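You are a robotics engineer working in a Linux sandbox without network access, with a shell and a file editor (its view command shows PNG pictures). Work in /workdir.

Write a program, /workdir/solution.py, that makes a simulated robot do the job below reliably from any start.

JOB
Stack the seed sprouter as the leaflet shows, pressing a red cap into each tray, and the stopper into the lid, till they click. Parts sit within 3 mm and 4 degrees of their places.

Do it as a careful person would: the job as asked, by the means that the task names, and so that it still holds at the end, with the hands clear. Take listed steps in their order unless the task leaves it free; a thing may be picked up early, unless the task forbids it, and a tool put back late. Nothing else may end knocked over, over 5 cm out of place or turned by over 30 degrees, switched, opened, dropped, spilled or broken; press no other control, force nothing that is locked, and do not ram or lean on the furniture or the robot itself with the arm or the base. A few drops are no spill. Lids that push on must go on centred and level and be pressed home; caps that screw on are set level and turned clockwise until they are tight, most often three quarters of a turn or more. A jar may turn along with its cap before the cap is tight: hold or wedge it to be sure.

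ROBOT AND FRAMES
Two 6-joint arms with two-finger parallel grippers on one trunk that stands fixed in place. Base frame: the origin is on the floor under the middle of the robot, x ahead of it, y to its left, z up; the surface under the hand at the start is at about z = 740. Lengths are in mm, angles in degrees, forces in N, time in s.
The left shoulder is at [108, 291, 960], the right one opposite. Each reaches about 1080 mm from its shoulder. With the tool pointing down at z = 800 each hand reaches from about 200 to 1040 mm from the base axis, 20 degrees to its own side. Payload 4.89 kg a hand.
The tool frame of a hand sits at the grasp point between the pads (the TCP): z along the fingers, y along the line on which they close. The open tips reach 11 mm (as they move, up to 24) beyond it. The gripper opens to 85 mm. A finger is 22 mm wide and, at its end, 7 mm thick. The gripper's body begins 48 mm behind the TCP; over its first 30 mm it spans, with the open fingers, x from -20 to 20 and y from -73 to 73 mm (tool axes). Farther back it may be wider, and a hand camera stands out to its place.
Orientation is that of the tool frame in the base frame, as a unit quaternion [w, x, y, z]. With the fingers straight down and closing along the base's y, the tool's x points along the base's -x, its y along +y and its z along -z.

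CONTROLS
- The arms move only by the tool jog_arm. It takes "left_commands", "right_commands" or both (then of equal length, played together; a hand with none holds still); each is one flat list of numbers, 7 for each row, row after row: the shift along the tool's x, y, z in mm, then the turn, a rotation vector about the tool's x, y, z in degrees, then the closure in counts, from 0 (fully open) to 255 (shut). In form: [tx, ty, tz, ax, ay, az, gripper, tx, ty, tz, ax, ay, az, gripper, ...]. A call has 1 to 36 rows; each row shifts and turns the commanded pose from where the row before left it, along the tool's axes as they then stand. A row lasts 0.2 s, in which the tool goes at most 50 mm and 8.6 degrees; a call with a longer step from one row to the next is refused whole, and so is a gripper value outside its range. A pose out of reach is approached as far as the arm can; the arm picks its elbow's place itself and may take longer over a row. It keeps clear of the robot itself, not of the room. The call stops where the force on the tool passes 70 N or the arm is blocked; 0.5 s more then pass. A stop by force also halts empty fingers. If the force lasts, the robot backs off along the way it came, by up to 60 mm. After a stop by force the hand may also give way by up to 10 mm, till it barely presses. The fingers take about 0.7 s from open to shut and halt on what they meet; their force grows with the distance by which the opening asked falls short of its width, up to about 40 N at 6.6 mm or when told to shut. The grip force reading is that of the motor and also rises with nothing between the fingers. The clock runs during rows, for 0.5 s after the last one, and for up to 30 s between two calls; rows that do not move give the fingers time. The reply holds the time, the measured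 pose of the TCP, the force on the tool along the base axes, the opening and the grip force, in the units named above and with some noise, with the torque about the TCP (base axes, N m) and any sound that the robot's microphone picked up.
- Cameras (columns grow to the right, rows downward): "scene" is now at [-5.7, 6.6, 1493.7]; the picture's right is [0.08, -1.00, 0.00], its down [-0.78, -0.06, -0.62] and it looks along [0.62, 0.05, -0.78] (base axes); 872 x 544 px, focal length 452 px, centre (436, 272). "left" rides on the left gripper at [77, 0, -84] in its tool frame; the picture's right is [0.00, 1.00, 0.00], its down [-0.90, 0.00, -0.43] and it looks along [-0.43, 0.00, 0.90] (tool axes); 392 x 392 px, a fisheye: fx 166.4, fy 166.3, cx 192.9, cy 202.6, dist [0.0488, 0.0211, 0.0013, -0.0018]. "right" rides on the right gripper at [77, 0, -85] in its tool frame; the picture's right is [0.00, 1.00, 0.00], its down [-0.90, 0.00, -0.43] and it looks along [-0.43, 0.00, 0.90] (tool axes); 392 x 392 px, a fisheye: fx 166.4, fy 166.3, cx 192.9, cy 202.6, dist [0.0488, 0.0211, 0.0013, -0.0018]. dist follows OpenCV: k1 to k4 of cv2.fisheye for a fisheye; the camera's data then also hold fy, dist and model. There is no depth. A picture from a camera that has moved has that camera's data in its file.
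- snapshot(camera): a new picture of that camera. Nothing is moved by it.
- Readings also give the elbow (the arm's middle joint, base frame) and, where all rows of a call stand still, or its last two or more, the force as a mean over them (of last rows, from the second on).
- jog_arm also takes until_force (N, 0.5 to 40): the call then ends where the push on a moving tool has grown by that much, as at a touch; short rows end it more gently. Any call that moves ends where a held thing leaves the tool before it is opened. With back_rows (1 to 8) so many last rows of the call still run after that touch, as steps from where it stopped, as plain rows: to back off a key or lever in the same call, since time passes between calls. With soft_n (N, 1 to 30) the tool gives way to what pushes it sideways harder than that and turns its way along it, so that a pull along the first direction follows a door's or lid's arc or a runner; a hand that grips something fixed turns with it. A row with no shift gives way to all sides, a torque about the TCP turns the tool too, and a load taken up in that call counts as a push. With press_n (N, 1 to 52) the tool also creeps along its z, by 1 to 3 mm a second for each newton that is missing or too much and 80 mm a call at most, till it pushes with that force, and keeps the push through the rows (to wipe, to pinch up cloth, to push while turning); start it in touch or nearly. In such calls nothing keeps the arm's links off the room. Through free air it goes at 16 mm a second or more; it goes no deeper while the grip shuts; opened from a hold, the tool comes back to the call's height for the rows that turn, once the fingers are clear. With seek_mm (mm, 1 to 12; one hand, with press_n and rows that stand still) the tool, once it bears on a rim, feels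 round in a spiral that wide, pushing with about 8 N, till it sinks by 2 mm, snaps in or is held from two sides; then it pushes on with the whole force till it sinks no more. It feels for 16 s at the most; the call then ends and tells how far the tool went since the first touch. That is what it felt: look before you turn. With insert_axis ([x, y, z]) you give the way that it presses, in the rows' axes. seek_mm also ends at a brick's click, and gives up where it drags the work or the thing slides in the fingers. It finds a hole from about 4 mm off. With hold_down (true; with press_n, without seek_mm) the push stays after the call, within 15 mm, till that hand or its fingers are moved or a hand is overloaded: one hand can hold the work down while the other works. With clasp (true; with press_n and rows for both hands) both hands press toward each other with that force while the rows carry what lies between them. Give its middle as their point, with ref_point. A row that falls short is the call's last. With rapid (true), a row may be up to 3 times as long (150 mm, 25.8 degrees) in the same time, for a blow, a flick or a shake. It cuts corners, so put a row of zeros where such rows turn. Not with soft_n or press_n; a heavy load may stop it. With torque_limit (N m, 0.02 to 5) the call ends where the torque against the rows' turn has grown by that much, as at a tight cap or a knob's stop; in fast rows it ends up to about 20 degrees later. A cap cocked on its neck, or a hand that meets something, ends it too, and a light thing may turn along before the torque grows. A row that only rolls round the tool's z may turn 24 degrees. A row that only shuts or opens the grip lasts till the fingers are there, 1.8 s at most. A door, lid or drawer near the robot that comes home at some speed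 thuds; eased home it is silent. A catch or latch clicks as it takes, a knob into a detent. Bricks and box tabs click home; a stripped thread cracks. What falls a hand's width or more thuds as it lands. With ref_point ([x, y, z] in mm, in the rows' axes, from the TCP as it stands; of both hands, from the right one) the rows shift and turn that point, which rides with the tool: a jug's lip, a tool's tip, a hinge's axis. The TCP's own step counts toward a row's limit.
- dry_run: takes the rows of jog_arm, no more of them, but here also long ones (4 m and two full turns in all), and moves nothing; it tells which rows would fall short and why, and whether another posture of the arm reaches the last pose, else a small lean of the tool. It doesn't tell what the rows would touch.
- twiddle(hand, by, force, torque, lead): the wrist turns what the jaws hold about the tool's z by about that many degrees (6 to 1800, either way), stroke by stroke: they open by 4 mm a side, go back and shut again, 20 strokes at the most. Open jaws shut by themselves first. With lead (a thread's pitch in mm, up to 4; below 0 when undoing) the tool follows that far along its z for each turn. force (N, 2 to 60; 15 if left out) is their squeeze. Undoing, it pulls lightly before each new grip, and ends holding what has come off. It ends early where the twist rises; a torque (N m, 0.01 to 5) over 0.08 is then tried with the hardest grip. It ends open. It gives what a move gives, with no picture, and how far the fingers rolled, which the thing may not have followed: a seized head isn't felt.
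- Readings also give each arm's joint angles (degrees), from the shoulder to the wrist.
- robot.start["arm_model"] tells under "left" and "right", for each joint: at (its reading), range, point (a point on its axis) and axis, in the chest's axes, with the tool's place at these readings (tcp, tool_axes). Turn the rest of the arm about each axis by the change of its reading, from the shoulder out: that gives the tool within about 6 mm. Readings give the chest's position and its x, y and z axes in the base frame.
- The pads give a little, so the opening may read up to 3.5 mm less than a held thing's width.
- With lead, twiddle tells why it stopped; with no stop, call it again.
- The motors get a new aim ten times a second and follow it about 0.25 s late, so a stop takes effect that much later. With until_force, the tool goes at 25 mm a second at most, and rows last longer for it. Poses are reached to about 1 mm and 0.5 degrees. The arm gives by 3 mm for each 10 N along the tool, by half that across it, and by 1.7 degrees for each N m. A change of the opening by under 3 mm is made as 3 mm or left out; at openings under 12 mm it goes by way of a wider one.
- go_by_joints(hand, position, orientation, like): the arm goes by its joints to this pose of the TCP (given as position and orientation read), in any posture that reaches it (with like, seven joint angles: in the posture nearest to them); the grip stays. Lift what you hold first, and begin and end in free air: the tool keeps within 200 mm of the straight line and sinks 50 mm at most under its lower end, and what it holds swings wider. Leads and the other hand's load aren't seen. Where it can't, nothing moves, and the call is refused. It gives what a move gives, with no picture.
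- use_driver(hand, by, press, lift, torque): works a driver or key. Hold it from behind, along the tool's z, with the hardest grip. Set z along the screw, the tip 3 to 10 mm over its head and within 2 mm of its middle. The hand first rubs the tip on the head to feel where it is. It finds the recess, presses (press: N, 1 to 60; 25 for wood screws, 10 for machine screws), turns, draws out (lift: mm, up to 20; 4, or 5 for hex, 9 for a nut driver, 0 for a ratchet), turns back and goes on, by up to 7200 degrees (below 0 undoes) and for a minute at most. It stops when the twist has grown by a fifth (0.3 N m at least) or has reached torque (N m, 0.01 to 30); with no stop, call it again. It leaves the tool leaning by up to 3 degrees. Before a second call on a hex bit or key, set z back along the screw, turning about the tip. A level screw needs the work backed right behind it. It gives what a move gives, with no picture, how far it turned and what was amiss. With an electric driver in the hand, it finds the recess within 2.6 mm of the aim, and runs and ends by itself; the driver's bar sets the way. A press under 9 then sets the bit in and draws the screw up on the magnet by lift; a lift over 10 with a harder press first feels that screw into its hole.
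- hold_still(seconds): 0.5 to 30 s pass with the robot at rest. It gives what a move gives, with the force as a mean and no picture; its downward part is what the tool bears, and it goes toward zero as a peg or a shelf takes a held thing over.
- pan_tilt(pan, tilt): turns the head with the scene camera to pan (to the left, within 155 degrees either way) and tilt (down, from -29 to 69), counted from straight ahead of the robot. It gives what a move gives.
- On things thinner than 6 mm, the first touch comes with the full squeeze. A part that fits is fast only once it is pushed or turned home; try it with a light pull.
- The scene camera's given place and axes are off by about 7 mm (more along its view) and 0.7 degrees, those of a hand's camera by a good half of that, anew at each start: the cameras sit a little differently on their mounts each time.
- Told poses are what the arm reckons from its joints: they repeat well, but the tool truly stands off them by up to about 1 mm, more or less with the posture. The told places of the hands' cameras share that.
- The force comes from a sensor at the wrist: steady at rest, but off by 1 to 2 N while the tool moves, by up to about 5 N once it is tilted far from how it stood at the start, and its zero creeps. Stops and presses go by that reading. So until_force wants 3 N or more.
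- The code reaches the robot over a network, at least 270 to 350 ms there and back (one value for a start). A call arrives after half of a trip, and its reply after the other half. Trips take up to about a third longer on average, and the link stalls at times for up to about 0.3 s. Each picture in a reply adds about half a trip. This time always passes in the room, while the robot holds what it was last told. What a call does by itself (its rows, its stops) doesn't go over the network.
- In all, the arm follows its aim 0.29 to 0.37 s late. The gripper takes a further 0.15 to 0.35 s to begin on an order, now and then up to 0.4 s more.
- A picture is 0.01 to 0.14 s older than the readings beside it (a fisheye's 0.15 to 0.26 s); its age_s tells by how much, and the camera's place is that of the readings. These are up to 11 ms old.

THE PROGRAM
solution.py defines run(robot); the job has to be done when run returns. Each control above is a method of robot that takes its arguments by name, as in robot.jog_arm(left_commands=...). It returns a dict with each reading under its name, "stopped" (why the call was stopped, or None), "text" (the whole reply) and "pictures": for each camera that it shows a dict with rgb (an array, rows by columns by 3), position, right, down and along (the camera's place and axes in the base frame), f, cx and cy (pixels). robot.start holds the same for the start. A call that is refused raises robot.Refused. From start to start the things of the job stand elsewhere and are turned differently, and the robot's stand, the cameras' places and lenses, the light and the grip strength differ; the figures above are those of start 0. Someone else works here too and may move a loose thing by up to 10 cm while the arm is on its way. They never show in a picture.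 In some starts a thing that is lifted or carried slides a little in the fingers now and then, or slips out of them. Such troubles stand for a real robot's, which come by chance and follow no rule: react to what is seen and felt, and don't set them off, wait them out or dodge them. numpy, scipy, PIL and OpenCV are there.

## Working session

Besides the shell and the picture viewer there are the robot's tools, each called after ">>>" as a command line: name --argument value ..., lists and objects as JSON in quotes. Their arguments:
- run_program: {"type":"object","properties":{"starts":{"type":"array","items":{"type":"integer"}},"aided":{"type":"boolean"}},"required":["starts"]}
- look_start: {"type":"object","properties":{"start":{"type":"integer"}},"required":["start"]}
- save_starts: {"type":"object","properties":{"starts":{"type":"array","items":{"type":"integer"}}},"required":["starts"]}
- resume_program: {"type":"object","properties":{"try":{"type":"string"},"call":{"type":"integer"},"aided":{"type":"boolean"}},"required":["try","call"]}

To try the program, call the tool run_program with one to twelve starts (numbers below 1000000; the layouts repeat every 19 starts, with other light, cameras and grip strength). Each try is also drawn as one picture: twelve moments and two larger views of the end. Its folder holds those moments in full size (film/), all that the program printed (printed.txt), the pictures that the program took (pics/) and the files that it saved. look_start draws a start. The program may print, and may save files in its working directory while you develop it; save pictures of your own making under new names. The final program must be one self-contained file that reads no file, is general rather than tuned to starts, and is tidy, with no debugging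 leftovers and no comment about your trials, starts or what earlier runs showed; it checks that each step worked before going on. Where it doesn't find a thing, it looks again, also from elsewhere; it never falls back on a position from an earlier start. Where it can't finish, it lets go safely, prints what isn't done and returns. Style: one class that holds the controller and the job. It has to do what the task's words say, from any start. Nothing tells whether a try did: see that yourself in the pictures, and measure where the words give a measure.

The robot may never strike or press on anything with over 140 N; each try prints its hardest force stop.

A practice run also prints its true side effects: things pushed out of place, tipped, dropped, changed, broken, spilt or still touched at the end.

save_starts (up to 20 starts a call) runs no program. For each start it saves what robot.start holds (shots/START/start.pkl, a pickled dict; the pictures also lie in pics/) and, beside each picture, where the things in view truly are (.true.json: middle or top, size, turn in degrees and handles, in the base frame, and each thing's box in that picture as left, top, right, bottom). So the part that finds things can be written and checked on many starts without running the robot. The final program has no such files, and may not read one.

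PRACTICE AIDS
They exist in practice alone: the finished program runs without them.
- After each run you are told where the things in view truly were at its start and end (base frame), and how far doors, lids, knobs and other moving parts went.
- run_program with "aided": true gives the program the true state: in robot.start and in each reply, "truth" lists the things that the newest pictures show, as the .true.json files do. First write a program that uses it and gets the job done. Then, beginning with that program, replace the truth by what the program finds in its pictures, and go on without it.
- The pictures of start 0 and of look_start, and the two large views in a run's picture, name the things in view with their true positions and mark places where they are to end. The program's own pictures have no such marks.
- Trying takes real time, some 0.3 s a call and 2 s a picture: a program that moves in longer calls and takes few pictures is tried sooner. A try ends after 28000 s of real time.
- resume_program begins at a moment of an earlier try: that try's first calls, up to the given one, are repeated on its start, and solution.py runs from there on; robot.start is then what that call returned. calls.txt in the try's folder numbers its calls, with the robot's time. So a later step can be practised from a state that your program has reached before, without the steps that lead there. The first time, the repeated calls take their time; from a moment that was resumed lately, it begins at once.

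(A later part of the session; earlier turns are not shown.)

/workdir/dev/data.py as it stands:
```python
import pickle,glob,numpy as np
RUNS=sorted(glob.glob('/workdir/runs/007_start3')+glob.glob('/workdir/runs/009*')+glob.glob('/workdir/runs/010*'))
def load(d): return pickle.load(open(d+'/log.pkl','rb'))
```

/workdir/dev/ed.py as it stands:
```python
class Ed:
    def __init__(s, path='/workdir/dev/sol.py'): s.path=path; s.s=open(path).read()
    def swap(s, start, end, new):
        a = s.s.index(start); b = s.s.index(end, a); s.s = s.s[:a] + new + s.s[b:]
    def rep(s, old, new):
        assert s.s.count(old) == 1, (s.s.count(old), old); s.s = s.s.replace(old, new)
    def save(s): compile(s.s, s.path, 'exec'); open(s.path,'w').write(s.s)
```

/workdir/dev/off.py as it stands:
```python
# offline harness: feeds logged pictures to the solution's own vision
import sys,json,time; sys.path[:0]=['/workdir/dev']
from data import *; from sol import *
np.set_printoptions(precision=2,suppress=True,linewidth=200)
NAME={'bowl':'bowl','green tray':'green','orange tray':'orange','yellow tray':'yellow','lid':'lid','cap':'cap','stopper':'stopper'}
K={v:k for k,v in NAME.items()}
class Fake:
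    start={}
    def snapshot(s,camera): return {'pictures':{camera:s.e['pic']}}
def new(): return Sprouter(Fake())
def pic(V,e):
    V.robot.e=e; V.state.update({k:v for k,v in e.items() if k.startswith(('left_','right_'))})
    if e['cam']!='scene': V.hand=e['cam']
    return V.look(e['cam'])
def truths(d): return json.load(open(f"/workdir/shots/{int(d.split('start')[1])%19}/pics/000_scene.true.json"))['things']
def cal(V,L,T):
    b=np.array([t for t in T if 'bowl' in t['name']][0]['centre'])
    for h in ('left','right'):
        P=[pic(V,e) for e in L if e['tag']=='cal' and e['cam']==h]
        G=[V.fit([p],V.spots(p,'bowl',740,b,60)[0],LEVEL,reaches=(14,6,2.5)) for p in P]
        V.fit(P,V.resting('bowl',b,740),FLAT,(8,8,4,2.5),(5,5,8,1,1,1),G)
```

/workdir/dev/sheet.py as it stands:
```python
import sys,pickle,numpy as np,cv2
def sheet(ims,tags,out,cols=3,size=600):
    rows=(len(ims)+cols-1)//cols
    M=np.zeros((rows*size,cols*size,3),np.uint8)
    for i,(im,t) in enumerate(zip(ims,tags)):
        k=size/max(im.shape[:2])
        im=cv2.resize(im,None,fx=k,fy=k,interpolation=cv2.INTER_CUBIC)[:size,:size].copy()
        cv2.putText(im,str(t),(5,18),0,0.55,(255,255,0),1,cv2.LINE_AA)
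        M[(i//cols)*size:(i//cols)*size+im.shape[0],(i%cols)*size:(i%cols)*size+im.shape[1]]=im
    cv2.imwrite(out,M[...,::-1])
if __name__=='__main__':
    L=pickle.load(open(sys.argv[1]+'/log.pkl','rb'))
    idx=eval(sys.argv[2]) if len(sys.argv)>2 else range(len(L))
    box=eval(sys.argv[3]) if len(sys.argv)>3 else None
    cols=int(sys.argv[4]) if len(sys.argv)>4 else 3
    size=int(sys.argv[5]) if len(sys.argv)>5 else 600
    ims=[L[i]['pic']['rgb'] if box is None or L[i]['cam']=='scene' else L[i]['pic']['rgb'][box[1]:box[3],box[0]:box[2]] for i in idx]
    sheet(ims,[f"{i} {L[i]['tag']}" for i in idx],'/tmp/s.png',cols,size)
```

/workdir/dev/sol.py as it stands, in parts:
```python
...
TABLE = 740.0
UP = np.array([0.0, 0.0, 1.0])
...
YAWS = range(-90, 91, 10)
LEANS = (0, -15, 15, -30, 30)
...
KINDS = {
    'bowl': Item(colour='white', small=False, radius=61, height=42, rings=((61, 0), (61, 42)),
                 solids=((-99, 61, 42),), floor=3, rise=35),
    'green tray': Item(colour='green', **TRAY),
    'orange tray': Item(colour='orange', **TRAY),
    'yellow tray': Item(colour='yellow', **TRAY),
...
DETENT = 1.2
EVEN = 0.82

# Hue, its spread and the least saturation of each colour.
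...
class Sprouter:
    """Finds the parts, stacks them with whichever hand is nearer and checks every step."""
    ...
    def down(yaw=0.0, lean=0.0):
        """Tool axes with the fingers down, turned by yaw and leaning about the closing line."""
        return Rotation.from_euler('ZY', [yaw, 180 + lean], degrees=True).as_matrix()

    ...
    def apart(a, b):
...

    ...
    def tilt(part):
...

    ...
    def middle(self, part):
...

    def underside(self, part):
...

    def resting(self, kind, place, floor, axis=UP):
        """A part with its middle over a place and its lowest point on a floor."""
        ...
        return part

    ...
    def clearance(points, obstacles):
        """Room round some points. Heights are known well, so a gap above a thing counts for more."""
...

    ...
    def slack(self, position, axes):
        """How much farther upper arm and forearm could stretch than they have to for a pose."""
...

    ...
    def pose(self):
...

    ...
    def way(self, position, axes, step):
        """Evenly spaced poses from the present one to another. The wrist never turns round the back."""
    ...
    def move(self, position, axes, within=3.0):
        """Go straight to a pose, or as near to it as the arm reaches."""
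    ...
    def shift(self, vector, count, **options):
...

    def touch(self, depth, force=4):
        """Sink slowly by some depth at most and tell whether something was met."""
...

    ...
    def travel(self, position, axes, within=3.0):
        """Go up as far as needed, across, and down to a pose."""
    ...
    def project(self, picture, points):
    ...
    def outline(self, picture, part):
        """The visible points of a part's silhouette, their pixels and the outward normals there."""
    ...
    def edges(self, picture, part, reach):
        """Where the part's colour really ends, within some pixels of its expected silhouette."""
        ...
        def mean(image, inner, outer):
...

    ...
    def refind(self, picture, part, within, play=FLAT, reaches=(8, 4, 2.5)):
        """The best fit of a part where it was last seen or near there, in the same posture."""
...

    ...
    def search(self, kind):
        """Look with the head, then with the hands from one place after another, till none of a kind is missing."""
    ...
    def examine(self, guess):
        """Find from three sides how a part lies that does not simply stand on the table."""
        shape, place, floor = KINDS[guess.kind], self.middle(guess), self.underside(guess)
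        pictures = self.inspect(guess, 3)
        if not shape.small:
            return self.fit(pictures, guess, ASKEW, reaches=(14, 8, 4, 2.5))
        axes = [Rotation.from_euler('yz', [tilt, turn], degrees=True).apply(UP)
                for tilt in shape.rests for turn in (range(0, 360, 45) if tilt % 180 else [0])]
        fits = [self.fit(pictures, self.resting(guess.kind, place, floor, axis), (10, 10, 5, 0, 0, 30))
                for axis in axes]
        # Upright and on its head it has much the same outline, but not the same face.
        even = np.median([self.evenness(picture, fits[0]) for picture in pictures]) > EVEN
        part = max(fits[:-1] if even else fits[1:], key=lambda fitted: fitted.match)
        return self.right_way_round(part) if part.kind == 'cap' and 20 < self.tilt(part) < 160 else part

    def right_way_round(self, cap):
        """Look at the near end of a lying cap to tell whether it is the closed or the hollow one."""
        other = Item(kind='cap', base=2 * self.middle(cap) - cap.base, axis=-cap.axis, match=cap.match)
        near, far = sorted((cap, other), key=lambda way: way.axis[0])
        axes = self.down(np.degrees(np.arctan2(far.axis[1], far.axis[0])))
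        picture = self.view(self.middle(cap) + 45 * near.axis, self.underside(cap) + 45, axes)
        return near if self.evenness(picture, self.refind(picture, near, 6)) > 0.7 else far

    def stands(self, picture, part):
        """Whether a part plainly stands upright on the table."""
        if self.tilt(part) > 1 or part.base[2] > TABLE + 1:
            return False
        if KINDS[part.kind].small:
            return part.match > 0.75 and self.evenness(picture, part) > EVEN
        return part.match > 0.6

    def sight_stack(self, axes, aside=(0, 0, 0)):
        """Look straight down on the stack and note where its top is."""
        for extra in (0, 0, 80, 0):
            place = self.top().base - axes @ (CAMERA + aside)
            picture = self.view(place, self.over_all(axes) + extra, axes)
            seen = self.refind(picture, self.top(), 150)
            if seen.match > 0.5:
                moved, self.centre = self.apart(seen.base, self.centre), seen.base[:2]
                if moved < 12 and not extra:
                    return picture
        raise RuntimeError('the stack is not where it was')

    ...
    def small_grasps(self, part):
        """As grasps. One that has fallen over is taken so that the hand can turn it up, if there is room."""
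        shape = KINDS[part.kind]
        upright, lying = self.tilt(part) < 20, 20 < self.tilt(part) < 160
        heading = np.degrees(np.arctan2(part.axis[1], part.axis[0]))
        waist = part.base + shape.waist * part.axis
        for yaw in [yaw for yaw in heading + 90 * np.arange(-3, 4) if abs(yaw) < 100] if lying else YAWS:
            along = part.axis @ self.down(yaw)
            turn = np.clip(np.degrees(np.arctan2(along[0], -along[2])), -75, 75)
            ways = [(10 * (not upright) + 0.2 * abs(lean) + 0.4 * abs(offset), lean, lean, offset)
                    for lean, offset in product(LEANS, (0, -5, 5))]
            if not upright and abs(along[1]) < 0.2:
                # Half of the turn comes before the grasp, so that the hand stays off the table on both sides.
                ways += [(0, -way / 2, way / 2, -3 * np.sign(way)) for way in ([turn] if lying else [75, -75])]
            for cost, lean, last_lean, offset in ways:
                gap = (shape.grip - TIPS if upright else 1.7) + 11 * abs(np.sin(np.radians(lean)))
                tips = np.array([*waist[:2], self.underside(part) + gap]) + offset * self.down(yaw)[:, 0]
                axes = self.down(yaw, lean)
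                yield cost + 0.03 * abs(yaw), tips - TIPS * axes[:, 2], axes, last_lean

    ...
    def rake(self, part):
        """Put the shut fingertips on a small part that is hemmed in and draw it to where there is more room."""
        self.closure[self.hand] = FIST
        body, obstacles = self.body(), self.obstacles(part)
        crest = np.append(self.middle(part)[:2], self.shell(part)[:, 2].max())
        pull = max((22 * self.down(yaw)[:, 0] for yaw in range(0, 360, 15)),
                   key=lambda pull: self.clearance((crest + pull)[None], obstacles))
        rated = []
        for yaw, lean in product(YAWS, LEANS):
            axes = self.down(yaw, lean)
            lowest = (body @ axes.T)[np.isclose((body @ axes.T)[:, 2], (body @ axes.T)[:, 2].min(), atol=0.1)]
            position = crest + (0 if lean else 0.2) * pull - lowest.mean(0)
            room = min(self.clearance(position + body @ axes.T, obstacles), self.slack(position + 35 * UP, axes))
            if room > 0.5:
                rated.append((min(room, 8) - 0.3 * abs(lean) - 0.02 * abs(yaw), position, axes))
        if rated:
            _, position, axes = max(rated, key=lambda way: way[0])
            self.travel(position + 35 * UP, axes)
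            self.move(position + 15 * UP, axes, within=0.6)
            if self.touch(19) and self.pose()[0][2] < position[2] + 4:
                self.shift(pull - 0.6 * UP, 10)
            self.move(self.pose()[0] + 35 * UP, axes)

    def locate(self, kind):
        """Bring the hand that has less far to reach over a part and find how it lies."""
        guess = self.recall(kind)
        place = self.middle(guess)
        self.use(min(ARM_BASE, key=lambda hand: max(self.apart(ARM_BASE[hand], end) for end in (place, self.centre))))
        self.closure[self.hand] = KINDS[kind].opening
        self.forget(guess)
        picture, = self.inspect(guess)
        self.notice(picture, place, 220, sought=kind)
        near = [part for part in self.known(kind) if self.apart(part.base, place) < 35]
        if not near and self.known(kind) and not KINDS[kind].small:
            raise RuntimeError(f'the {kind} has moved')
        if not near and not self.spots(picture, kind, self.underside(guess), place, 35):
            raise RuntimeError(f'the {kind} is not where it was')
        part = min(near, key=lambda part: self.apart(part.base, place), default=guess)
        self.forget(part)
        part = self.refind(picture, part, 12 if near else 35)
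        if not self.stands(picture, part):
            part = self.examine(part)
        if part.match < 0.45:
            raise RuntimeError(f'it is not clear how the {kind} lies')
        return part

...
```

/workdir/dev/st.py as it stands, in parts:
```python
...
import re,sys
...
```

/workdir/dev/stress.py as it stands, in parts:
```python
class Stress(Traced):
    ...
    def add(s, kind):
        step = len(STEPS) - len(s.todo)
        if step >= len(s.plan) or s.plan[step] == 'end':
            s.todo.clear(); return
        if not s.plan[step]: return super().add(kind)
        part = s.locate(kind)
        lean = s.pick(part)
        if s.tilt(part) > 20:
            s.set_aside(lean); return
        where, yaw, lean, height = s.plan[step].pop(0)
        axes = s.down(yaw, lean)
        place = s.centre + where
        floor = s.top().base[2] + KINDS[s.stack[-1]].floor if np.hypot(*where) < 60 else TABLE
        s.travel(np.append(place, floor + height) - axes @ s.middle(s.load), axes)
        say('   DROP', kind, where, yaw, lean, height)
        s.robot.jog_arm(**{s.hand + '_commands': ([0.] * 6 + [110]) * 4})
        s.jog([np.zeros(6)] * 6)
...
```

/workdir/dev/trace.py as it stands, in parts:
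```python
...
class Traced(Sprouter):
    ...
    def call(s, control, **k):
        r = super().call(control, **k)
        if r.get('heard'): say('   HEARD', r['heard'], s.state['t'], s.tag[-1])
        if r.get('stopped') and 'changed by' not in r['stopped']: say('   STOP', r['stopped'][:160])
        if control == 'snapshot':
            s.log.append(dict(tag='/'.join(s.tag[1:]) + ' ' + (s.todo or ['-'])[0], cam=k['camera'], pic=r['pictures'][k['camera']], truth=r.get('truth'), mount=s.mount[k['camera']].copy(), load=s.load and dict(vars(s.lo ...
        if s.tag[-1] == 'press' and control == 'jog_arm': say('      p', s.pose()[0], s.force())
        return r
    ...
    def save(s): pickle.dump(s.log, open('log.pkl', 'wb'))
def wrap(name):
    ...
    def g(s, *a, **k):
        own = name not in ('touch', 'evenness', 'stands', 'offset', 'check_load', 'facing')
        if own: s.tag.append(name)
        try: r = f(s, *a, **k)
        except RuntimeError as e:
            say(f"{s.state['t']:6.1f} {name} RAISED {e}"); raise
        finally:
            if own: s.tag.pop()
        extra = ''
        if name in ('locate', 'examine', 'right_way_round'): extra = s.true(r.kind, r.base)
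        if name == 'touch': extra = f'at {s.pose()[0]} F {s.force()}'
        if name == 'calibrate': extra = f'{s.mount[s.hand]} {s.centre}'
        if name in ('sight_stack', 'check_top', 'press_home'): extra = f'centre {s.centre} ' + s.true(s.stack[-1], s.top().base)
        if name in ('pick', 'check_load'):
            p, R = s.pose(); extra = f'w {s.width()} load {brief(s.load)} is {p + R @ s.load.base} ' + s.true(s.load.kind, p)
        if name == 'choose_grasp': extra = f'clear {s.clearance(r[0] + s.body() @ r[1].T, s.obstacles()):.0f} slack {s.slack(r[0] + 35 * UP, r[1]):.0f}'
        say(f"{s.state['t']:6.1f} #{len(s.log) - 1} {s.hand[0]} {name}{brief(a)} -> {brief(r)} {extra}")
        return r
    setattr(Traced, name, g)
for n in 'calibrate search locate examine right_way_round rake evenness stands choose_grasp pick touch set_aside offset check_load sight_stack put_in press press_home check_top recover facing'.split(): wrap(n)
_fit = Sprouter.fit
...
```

View /tmp/s.png

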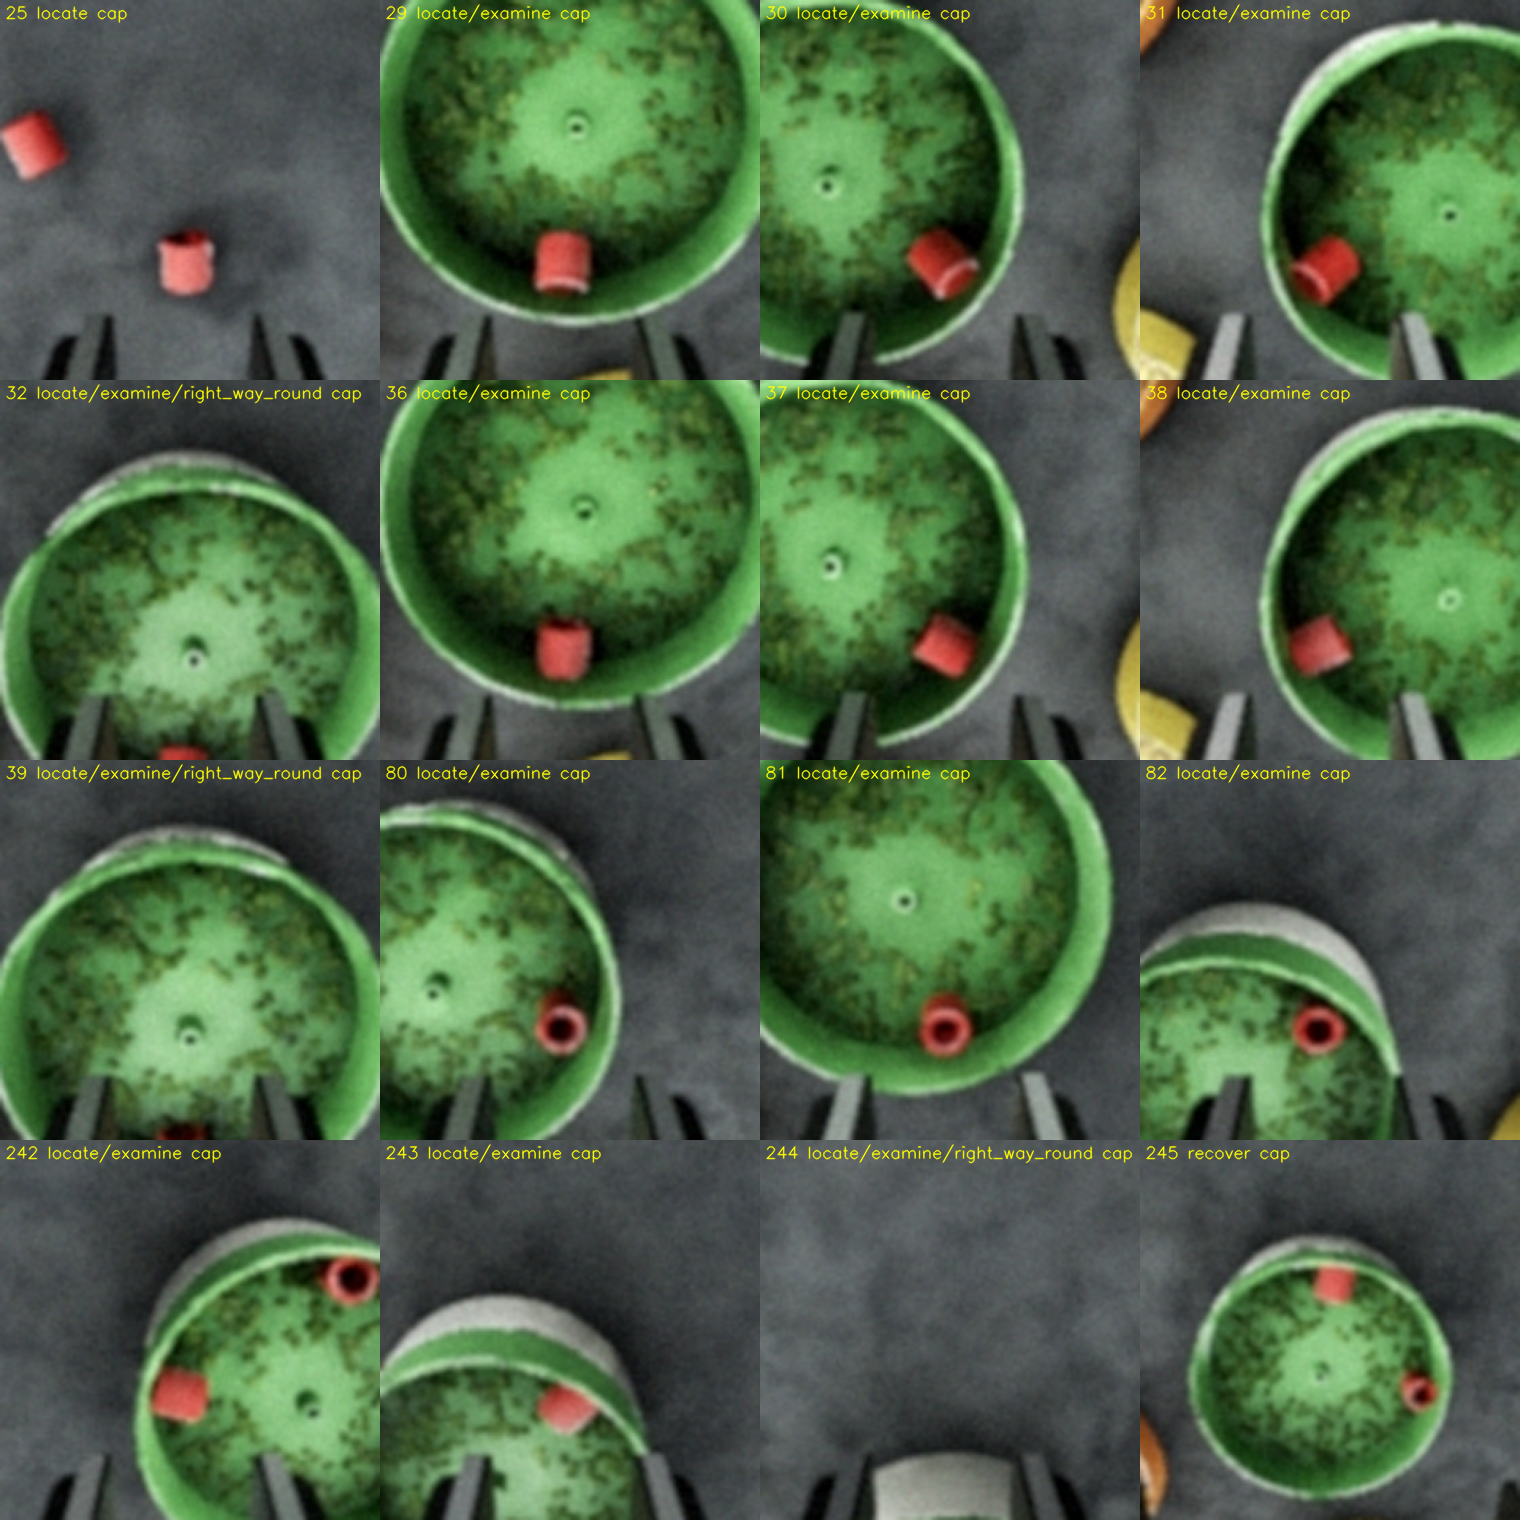

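```bash
cd /workdir; cat > /tmp/a.py <<'E'
import re,glob,numpy as np,collections
out=collections.defaultdict(list)
for f in glob.glob('runs/02[12]_*/log.txt'):
    fits=[]
    for l in open(f):
        m=re.search(r'fit 3 <(cap|stopper) .* m ([\d.]+)> tilt ([\d.]+)',l)
        if m: fits.append((float(m[3]),float(m[2])))
        m=re.search(r' examine\(<(cap|stopper).* true \[.*, ([\d.]+)\] tilt (\d+)',l)
        if m and fits:
            up=fits[0][1]; ly=max(x for t,x in fits if 20<t<160)
            t=int(m[3]); out[(m[1],'vertical' if t<10 or t>170 else 'lying','table' if float(m[2])<760 else 'bed')].append((up,ly))
        if ' examine' in l: fits=[]
for k,v in out.items():
    v.sort(key=lambda x:x[0]-x[1]); print(k,len(v),v[:5],v[-5:])
E
python3 /tmp/a.py; python3 dev/st.py runs/022_start8 | cut -c1-170 | sed -n 49,100p | grep -v 'rake  ' | head -20; grep -n . runs/022_start0/calls.txt | sed -n '95,112p' | cut -c1-200
```

```text
('cap', 'lying', 'bed') 61 [(0.41, 0.7), (0.38, 0.61), (0.44, 0.66), (0.39, 0.61), (0.39, 0.61)] [(0.43, 0.48), (0.47, 0.49), (0.53, 0.54), (0.51, 0.52), (0.52, 0.51)]
('cap', 'lying', 'table') 9 [(0.34, 0.87), (0.35, 0.85), (0.39, 0.85), (0.44, 0.86), (0.35, 0.76)] [(0.35, 0.76), (0.45, 0.85), (0.35, 0.74), (0.38, 0.75), (0.58, 0.81)]
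('cap', 'vertical', 'bed') 43 [(0.09, 0.18), (0.06, 0.14), (0.22, 0.21), (0.23, 0.21), (0.34, 0.28)] [(0.68, 0.31), (0.71, 0.33), (0.7, 0.28), (0.69, 0.26), (0.75, 0.3)]
('stopper', 'vertical', 'bed') 1 [(0.83, 0.71)] [(0.83, 0.71)]
('stopper', 'lying', 'bed') 1 [(0.65, 0.79)] [(0.65, 0.79)]
('stopper', 'lying', 'table') 1 [(0.61, 0.86)] [(0.61, 0.86)]
#274 l cap ev 0.15 0.16 0.10 ax [0.0, -0.0, -1.0] m 0.60 true [613, 106, 794] 180 grasp 10 38 w 15.5
#276 l cap ev 0.90 ax [0.0, 0.0, 1.0] m 0.85 true [411, 191, 748] 90 grasp -0 0 w 16.1
  >> DROP cap (72, 0) 0 -50 95
  >> Trying again: the cap slipped out of the fingers
#283 l cap ev 0.78 0.83 0.77 0.75 ax [-0.28, 0.96, 0.0] m 0.81 true [668, 87, 748] 90 grasp 16 -15 w 16.7
#289 l cap ev 0.87 0.82 0.81 0.82 ax [-0.04, -1.0, -0.0] m 0.76 true [448, 249, 748] 90 grasp 88 38 w 16.1
#291 l cap ev 0.98 ax [0.0, 0.0, 1.0] m 0.92 true [453, 250, 748] 0 grasp -0 0 w 16.1
  >> DROP cap (-130, 0) 0 -60 120
  >> Trying again: the cap slipped out of the fingers
#294 l cap ev 0.98 ax [0.0, 0.0, 1.0] m 0.86 true [516, -151, 748] 0 grasp -0 0 w 16.1
  >> DROP cap (-130, 0) 0 60 150
  >> Trying again: the cap slipped out of the fingers
#301 l cap ev 0.90 0.83 0.92 0.35 ax [0.8, -0.6, 0.0] m 0.75 true [478, 104, 748] 90 grasp -37 15 w 16.1
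#303 l cap ev 0.89 ax [0.0, 0.0, 1.0] m 0.88 true [410, 190, 748] 90 grasp -0 0 w 16.1
  >> Trying again: the cap does not go into its seat
#312 l cap ev 0.92 ax [0.0, 0.0, 1.0] m 0.83 true [412, 190, 748] 90 grasp -0 0 w 16.1
  >> Trying again: the cap does not go into its seat
#321 l cap ev 0.90 ax [0.0, 0.0, 1.0] m 0.83 true [411, 189, 748] 90 grasp -0 0 w 16.1
  >> Trying again: the cap does not go into its seat
#330 l cap ev 0.90 ax [0.0, 0.0, 1.0] m 0.77 true [411, 189, 748] 90 grasp -0 0 w 15.5
95:95 185.3 s jog_arm
96:96 185.6 s snapshot
97:97 187.2 s jog_arm
98:98 194.3 s jog_arm
99:99 196.1 s jog_arm
100:100 198.1 s jog_arm
101:101 201.6 s jog_arm
102:102 203.3 s jog_arm
103:103 205.7 s jog_arm
104:104 208.4 s jog_arm
105:105 210.2 s jog_arm
106:106 211.9 s jog_arm
107:107 215.5 s jog_arm
108:108 215.8 s snapshot
109:109 218.1 s jog_arm
110:110 219.5 s jog_arm
111:111 219.8 s snapshot
112:112 221.8 s jog_arm
```

```bash
cd /workdir; cat > /tmp/e.py <<'E'
import sys; sys.path.insert(0,'/workdir/dev')
from ed import Ed
e=Ed()
e.swap("    def stands(self","    def sight_stack","")
e.rep('''        if not self.stands(picture, part):
            part = self.examine(part)
        if part.match < 0.45:''','''        if KINDS[kind].small or self.tilt(part) > 1 or part.base[2] > TABLE + 1 or part.match < 0.6:
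            part = self.examine(part)
        if part.match < 0.4:''')
e.rep('"""Find from three sides how a part lies that does not simply stand on the table."""','"""Find from three sides how a part lies."""')
e.rep('''        return self.right_way_round(part) if part.kind''','''        if abs(self.underside(part) - floor) < 4:
            part.base[2] += floor - self.underside(part)
        return self.right_way_round(part) if part.kind''')
e.rep("self.refind(picture, near, 6)) > 0.7 else far","self.refind(picture, near, 6)) > 0.55 else far")
e.rep("> EVEN\n","> 0.82\n"); e.rep("EVEN = 0.82\n","")
e.rep("for lean, offset in product(LEANS, (0, -5, 5))]","for lean, offset in product(LEANS, (0, -5, 5)) if lean * offset >= 0]")
e.swap("        rated = []\n        for yaw, lean in product(YAWS, LEANS):","    def locate(self",'''        rated = []
        for yaw, lean, ahead in product(YAWS, LEANS, (-0.3, -0.15, 0, 0.15, 0.3, 0.4)):
            axes = self.down(yaw, lean)
            points = body @ axes.T
            position = crest + ahead * pull - points[points[:, 2] < points[:, 2].min() + 0.1].mean(0)
            room = min(self.clearance(position + points, obstacles), self.slack(position + 35 * UP, axes))
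            if room > 1 and (ahead == 0 or (lean == 0 and abs(ahead * pull @ axes[:, 1]) < 3)):
                rated.append((min(room, 4) - 5 * ahead - 0.3 * abs(lean) - 0.01 * abs(yaw), position, axes))
        if rated:
            _, position, axes = max(rated, key=lambda way: way[0])
            self.travel(position + 35 * UP, axes)
            self.move(position + 12 * UP, axes, within=0.6)
            if self.touch(22):
                self.shift(-1.5 * UP, 2)
                self.shift(pull, 10)
            self.move(self.pose()[0] + 35 * UP, axes)

''')
e.save()
E
python3 /tmp/e.py; python3 - <<'E'
import sys; sys.path.insert(0,'/workdir/dev')
from sol import *
for lean in (30,-30):
    a=Sprouter.down(0,lean); print(lean,'tips point',a[:,2].round(2),'offset +5 dir',Sprouter.down(0)[:,0].round(2))
E
sed -i "s/ evenness stands choose/ evenness choose/; s/'evenness', 'stands',/'evenness',/; s/if s.tag\[-1\] == 'press' and/if s.tag[-1] in ('press', 'rake') and/" dev/trace.py
sed -i "s/        s.travel(np.append(place, floor + height) - axes @ s.middle(s.load), axes)/        goal = np.append(place, floor + height) - axes @ s.middle(s.load)\n        while s.clearance(goal + s.body() @ axes.T, s.obstacles()) < 8: goal[2] += 5\n        s.travel(goal, axes)/; s/n < 60/n < 26/" dev/stress.py
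```

```text
30 tips point [-0.5   0.   -0.87] offset +5 dir [-1.  0. -0.]
-30 tips point [ 0.5   0.   -0.87] offset +5 dir [-1.  0. -0.]
```

```bash
cd /workdir; cat dev/sol.py dev/trace.py dev/stress.py > solution.py
cat >> solution.py <<'E'
PLANS = {657: [None, [((46, 0), 0, -50, 45), ((0, 47), 0, 50, 45), ((-33, -33), 30, 50, 45), ((-130, 0), 20, 55, 40)], 'end'],
         550: [None, [((0, -47), 80, 50, 45), ((-47, 0), 60, 50, 45), ((12, 5), 0, 50, 45), ((-130, 0), 0, 60, 150)], 'end']}
E
```

```text
(no output)
```

>>> run_program --starts '[0,8]' --aided true

```text
start 0: the program ran to its end; ended at 1018 s after 531 calls; force stops 0; side effects: none; picture: runs/023_start0/film.png
truly, at the start (base frame, mm): green seed tray middle [657.0, 482.0, 758.0], turned 65.0 degrees; orange seed tray middle [663.0, -57.0, 758.0], turned -24.0 degrees; yellow seed tray middle [770.0, 136.0, 758.0], turned 104.0 degrees; sprouter lid middle [616.0, -274.0, 753.0], turned -153.0 degrees; siphon cap middle [551.0, 327.0, 748.0], turned -44.0 degrees; siphon cap middle [435.0, 235.0, 748.0], turned 62.0 degrees; siphon cap middle [391.0, 51.0, 748.0], turned 78.0 degrees; vent stopper middle [762.0, 276.0, 750.0], turned 114.0 degrees; sprouter bowl middle [580.0, 100.0, 761.0], turned -90.0 degrees
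truly, at the end (base frame, mm): green seed tray middle [580.0, 100.0, 793.0], turned 65.0 degrees; orange seed tray middle [663.0, -57.0, 758.0], turned -24.0 degrees; yellow seed tray middle [770.0, 136.0, 758.0], turned 104.0 degrees; sprouter lid middle [616.0, -274.0, 753.0], turned -153.0 degrees; siphon cap middle [551.0, 327.0, 748.0], turned -44.0 degrees; siphon cap middle [429.0, 230.0, 748.0], turned 0.0 degrees; siphon cap middle [580.0, 100.0, 795.0], turned 52.0 degrees; vent stopper middle [762.0, 276.0, 750.0], turned 114.0 degrees; sprouter bowl middle [581.0, 99.0, 761.0], turned -90.0 degrees; leaflet middle [930.0, -232.0, 873.0], turned -97.0 degrees

start 8: the program ran to its end; ended at 987 s after 464 calls; force stops 0; side effects: none; picture: runs/023_start8/film.png
truly, at the start (base frame, mm): green seed tray middle [550.0, 356.0, 758.0], turned -152.0 degrees; orange seed tray middle [698.0, -69.0, 758.0], turned -18.0 degrees; yellow seed tray middle [771.0, 190.0, 758.0], turned -32.0 degrees; sprouter lid middle [419.0, -28.0, 753.0], turned 108.0 degrees; siphon cap middle [555.0, -181.0, 748.0], turned -164.0 degrees; siphon cap middle [516.0, -151.0, 748.0], turned 129.0 degrees; siphon cap middle [687.0, 34.0, 748.0], turned -97.0 degrees; vent stopper middle [753.0, 402.0, 750.0], turned 87.0 degrees; sprouter bowl middle [580.0, 100.0, 761.0], turned -90.0 degrees; pot of basil middle [970.0, 597.0, 865.0], turned -90.0 degrees
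truly, at the end (base frame, mm): green seed tray middle [580.0, 99.0, 793.0], turned -153.0 degrees; orange seed tray middle [698.0, -69.0, 758.0], turned -18.0 degrees; yellow seed tray middle [771.0, 190.0, 758.0], turned -32.0 degrees; sprouter lid middle [419.0, -28.0, 753.0], turned 108.0 degrees; siphon cap middle [555.0, -181.0, 748.0], turned -164.0 degrees; siphon cap middle [516.0, -151.0, 748.0], turned 129.0 degrees; siphon cap middle [580.0, 99.0, 795.0], turned 164.0 degrees; vent stopper middle [753.0, 402.0, 750.0], turned 87.0 degrees; sprouter bowl middle [580.0, 100.0, 761.0], turned -90.0 degrees; leaflet middle [926.0, -179.0, 873.0], turned -87.0 degrees
```

```bash
cd /workdir; python3 dev/st.py runs/023_start0 runs/023_start8 | sed 's/>> Trying again: /! /; s/there was no room to take the cap//' | grep -v 'slipped out' | cut -c1-150
```

```text
== runs/023_start0
grasp -0 0 w 4.1
#19 l cap ev 0.96 0.96 0.94 ax [0.0, 0.0, 1.0] m 0.85 true [391, 51, 748] 0 grasp -0 0 w 15.6
  >> DROP cap (46, 0) 0 -50 45
#31 l cap ev 0.19 0.22 0.32 ax [0.0, 0.0, -1.0] m 0.55 true [594, 104, 794] 180 grasp 20 38 w 15.6
#36 l cap ev 0.90 0.85 0.92 0.71 ax [-1.0, -0.07, -0.0] m 0.76 true [409, 9, 748] 90 grasp 4 38 w 16.0
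#41 l cap ev 0.96 0.97 0.96 ax [0.0, 0.0, 1.0] m 0.82 true [435, 235, 748] 0 grasp -0 0 w 15.6
  >> DROP cap (0, 47) 0 50 45
#48 l cap ev 0.75 0.87 0.54 0.40 ax [1.0, -0.1, -0.0] m 0.57 true [591, 145, 794] 90 rake   ! 
#54 l cap ev 0.83 0.72 0.83 0.29 ax [1.0, -0.07, 0.0] m 0.58 true [588, 136, 794] 90 grasp 86 0 w 16.8
#59 l cap ev 0.96 0.95 0.94 ax [0.0, 0.0, 1.0] m 0.87 true [393, 10, 748] 0 grasp -0 0 w 16.0
  >> DROP cap (-33, -33) 30 50 45
#67 l cap ev 0.64 0.72 0.72 ax [0.0, 0.0, -1.0] m 0.42 true [539, 78, 794] 90 rake   ! 
  ! it is not clear how the cap lies
#81 l cap ev 0.43 0.47 0.77 0.91 0.43 0.46 0.77 0.92 ax [-0.41, -0.91, 0.0] m 0.48 true [543, 75, 794] 90 rake   ! 
#87 l cap ev 0.33 0.39 0.72 0.95 ax [-0.41, -0.91, -0.0] m 0.46 true [548, 70, 794] 90 rake   ! 
#93 l cap ev 0.36 0.37 0.76 0.95 ax [-0.49, -0.87, 0.0] m 0.51 true [548, 71, 794] 90 rake   ! 
#99 l cap ev 0.37 0.36 0.63 0.89 ax [-0.61, -0.79, -0.0] m 0.46 true [546, 69, 794] 90 rake   ! 
  ! it is not clear how the cap lies
  ! it is not clear how the cap lies
  ! it is not clear how the cap lies
#123 l cap ev 0.14 0.16 0.28 0.17 0.21 0.32 0.16 0.20 0.32 0.13 0.20 0.30 ax [0.0, 0.0, -1.0] m 0.45 true [556, 80, 794] 180 grasp 40 -38 w 16.0
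#129 l cap ev 0.91 0.84 0.89 0.22 ax [1.0, 0.04, -0.0] m 0.72 true [411, 10, 748] 90 grasp 2 -38 w 16.3
#134 l cap ev 0.96 0.98 0.96 ax [0.0, 0.0, 1.0] m 0.91 true [406, 8, 748] 0 grasp -0 0 w 16.0
  >> DROP cap (-130, 0) 20 55 40
#140 l cap ev 0.89 0.93 0.91 ax [0.0, 0.0, 1.0] m 0.74 true [511, 112, 748] 0 grasp -10 0 w 16.0
  ! the green tray does not sit centred
grasp -0 -0 w 4.1
== runs/023_start8
grasp -0 0 w 3.7
#19 l cap ev 0.96 0.97 0.96 ax [0.0, 0.0, 1.0] m 0.86 true [687, 34, 748] 0 grasp -60 0 w 15.2
  >> DROP cap (0, -47) 80 50 45
#26 l cap ev 0.53 0.68 0.54 0.62 ax [-0.6, 0.8, -0.0] m 0.59 true [577, 55, 794] 90 rake   ! 
#32 l cap ev 0.80 0.89 0.82 0.53 ax [0.58, -0.82, -0.0] m 0.72 true [580, 77, 794] 90 grasp -55 0 w 15.5
  ! the cap is not where it was
#40 l cap ev 0.92 0.85 0.84 0.64 ax [-1.0, -0.01, -0.0] m 0.73 true [408, 189, 748] 90 grasp 0 38 w 16.1
#45 l cap ev 0.97 0.97 0.96 ax [0.0, 0.0, 1.0] m 0.89 true [394, 189, 748] 0 grasp -0 0 w 16.1
  >> DROP cap (-47, 0) 60 50 45
#52 l cap ev 0.66 0.55 0.65 0.22 ax [0.54, 0.84, 0.0] m 0.63 true [538, 109, 794] 90 rake   ! 
#58 l cap ev 0.77 0.68 0.78 0.26 ax [0.48, 0.88, 0.0] m 0.73 true [548, 104, 794] 90 grasp -28 0 w 16.7
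#64 l cap ev 0.80 0.79 0.81 0.35 ax [0.0, 1.0, -0.0] m 0.84 true [409, 189, 748] 90 grasp 90 -38 w 16.1
#69 l cap ev 0.96 0.97 0.97 ax [0.0, 0.0, 1.0] m 0.86 true [406, 209, 748] 0 grasp -0 0 w 16.1
  >> DROP cap (12, 5) 0 50 45
#76 l cap ev 0.72 0.66 0.69 0.54 ax [0.98, -0.21, -0.0] m 0.50 true [626, 99, 794] 90 rake   ! 
#82 l cap ev 0.90 0.86 0.87 0.42 ax [0.98, -0.19, 0.0] m 0.66 true [605, 97, 794] 90 grasp -11 0 w 16.1
#88 l cap ev 0.89 0.85 0.88 0.54 ax [1.0, 0.01, -0.0] m 0.75 true [407, 188, 748] 90 grasp 0 -38 w 16.1
#93 l cap ev 0.09 0.15 0.15 ax [0.0, -0.0, -1.0] m 0.84 true [408, 189, 748] 180 grasp -0 38 w 16.1
#99 l cap ev 0.90 0.84 0.79 0.70 ax [-1.0, 0.08, -0.0] m 0.77 true [392, 187, 748] 90 grasp -5 38 w 16.1
#104 l cap ev 0.96 0.94 0.96 ax [0.0, 0.0, 1.0] m 0.86 true [393, 188, 748] 0 grasp -0 0 w 16.1
  >> DROP cap (-130, 0) 0 60 150
#111 l cap ev 0.80 0.80 0.75 0.62 ax [-0.32, 0.95, -0.0] m 0.84 true [501, 68, 748] 90 grasp 18 15 w 17.1
#117 l cap ev 0.86 0.82 0.79 0.33 ax [0.02, 1.0, 0.0] m 0.84 true [389, 170, 748] 90 grasp 89 -38 w 16.1
#122 l cap ev 0.96 0.97 0.95 ax [0.0, 0.0, 1.0] m 0.86 true [387, 188, 748] 0 grasp -0 0 w 16.1
```

```bash
cd /workdir; cat > /tmp/a.py <<'E'
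import sys; sys.path.insert(0,'/workdir/dev')
from off import *
from sheet import sheet
import pickle
L=pickle.load(open('runs/023_start0/log.pkl','rb'))
ims=[];tags=[]
for idx in ([65,66,67],[84,85,86],[121,122,123],[29,30,31]):
    V=new(); e=L[idx[0]]; V.mount[e['cam']]=e['mount']; V.stack=e['stack']; V.centre=e['centre']
    P=[pic(V,L[i]) for i in idx]
    t=[t for t in e['truth'] if 'cap' in t['name'] and t['centre'][2]>760][0]
    g=V.resting('cap',np.array(t['centre']),786)
    V.inspect=lambda *a: P; V.right_way_round=lambda c:c
    part=V.examine(g); print(t['centre'],t['tilt'],t['yaw'],V.middle(part),part.axis,part.match)
    for i,p in zip(idx,P):
        c=V.project(p,V.middle(part)[None])[0].astype(int); k=10;r=18
        im=cv2.resize(L[i]['pic']['rgb'][c[1]-r:c[1]+r,c[0]-r:c[0]+r],None,fx=k,fy=k,interpolation=cv2.INTER_CUBIC)
        for pts,col in ((V.outline(p,part)[1],(255,255,255)),(V.edges(p,part,2.5).pixels,(0,0,255))):
            for q in pts: cv2.circle(im,tuple(((q-c+r+0.5)*k).astype(int)),2,col,-1)
        ims.append(im); tags.append(i)
sheet(ims,tags,'/tmp/s.png',6,260)
E
python3 /tmp/a.py
```

```text
[539.0, 78.0, 794.0] 90 -18.0 [540.47  77.68 794.5 ] [ 0. -0. -1.] 0.4162197026805851
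[548.0, 70.0, 794.0] 90 156.0 [549.07  69.81 793.8 ] [-0.36 -0.93  0.  ] 0.4469389692810303
[556.0, 80.0, 794.0] 180 -156.0 [557.    80.32 798.89] [ 0.  0. -1.] 0.44857854824630017
[594.0, 104.0, 794.0] 180 118.0 [595.24 103.85 794.5 ] [ 0.  0. -1.] 0.5469862499222123
```

View /tmp/s.png

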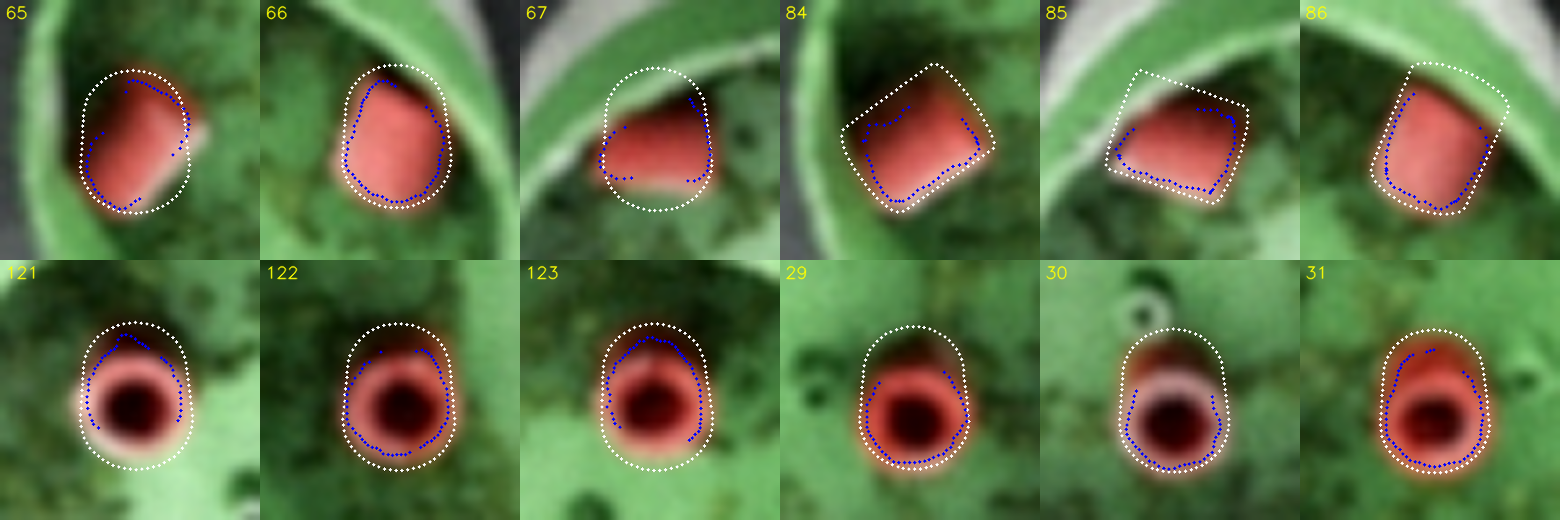

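```bash
cd /workdir; cat > /tmp/e.py <<'E'
import sys; sys.path.insert(0,'/workdir/dev')
from ed import Ed
e=Ed()
e.rep("        if part.match < 0.4:\n","        if part.match < 0.33:\n")
e.rep("if seen.match < 0.4 or self.apart(seen.base, part.base) > 5:","if seen.match < 0.5 * part.match or self.apart(seen.base, part.base) > 5:")
e.rep("self.refind(picture, near, 6)) > 0.55 else far","self.refind(picture, near, 6)) > 0.46 else far")
e.save()
E
python3 /tmp/e.py; sed -i "s/n < 26/n < 40/" dev/stress.py; cat dev/sol.py dev/trace.py dev/stress.py > solution.py
cat >> solution.py <<'E'
PLANS = {667: [None, None, None, [((0, -45), 80, 50, 45), ((-30, 30), 0, 50, 45), ((20, 5), 0, -50, 45)], None, [((0, 45), 0, 50, 45), ((25, -25), 0, -50, 55)], None, None],
         447: [None] * 7 + [[((-130, 0), 0, -70, 90), ((-130, 0), 40, 70, 130), ((35, 10), 0, -60, 60), ((0, 40), 0, 65, 70), ((75, 0), 0, -60, 200), ((0, 0), 0, 20, 60), ((-130, 0), 0, -75, 60)]]}
E
```

```text
(no output)
```

>>> run_program --starts '[16,9]' --aided true

```text
start 16: the program ran to its end; ended at 1541 s after 757 calls; force stops 0; side effects: none; picture: runs/024_start16/film.png
truly, at the start (base frame, mm): green seed tray middle [667.0, 247.0, 758.0], turned 153.0 degrees; orange seed tray middle [780.0, -234.0, 758.0], turned 139.0 degrees; yellow seed tray middle [841.0, -4.0, 758.0], turned -120.0 degrees; sprouter lid middle [568.0, -261.0, 753.0], turned -21.0 degrees; siphon cap middle [490.0, 24.0, 748.0], turned -111.0 degrees; siphon cap middle [578.0, -114.0, 748.0], turned -67.0 degrees; siphon cap middle [484.0, -36.0, 748.0], turned -97.0 degrees; vent stopper middle [814.0, 228.0, 750.0], turned 131.0 degrees; sprouter bowl middle [680.0, 50.0, 761.0],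 turned -90.0 degrees; leaflet middle [1053.0, -193.0, 873.0], turned -89.0 degrees
truly, at the end (base frame, mm): green seed tray middle [680.0, 52.0, 793.0], turned 130.0 degrees; orange seed tray middle [680.0, 51.0, 822.0], turned 138.0 degrees; yellow seed tray middle [680.0, 50.0, 851.0], turned -128.0 degrees; sprouter lid middle [679.0, 50.0, 876.0], turned -20.0 degrees; vent stopper middle [679.0, 50.0, 892.0], turned 134.0 degrees; sprouter bowl middle [680.0, 50.0, 761.0], turned -90.0 degrees; leaflet middle [1053.0, -193.0, 873.0], turned -89.0 degrees

start 9: the program ran to its end; ended at 825 s after 496 calls; force stops 0; side effects: sp stopper is still touched; picture: runs/024_start9/film.png
truly, at the start (base frame, mm): green seed tray middle [447.0, 279.0, 758.0], turned -17.0 degrees; orange seed tray middle [706.0, -82.0, 758.0], turned -78.0 degrees; yellow seed tray middle [793.0, 393.0, 758.0], turned -162.0 degrees; sprouter lid middle [503.0, -273.0, 753.0], turned -104.0 degrees; siphon cap middle [517.0, -17.0, 748.0], turned 89.0 degrees; siphon cap middle [696.0, 60.0, 748.0], turned -86.0 degrees; siphon cap middle [481.0, -130.0, 748.0], turned 39.0 degrees; vent stopper middle [573.0, 323.0, 750.0], turned -88.0 degrees; sprouter bowl middle [580.0, 100.0, 761.0], turned -90.0 degrees
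truly, at the end (base frame, mm): green seed tray middle [580.0, 100.0, 793.0], turned -19.0 degrees; orange seed tray middle [581.0, 99.0, 822.0], turned -77.0 degrees; yellow seed tray middle [580.0, 100.0, 851.0], turned -163.0 degrees; sprouter lid middle [580.0, 99.0, 876.0], turned -104.0 degrees; vent stopper middle [173.0, 81.0, 745.0], turned 15.0 degrees
```

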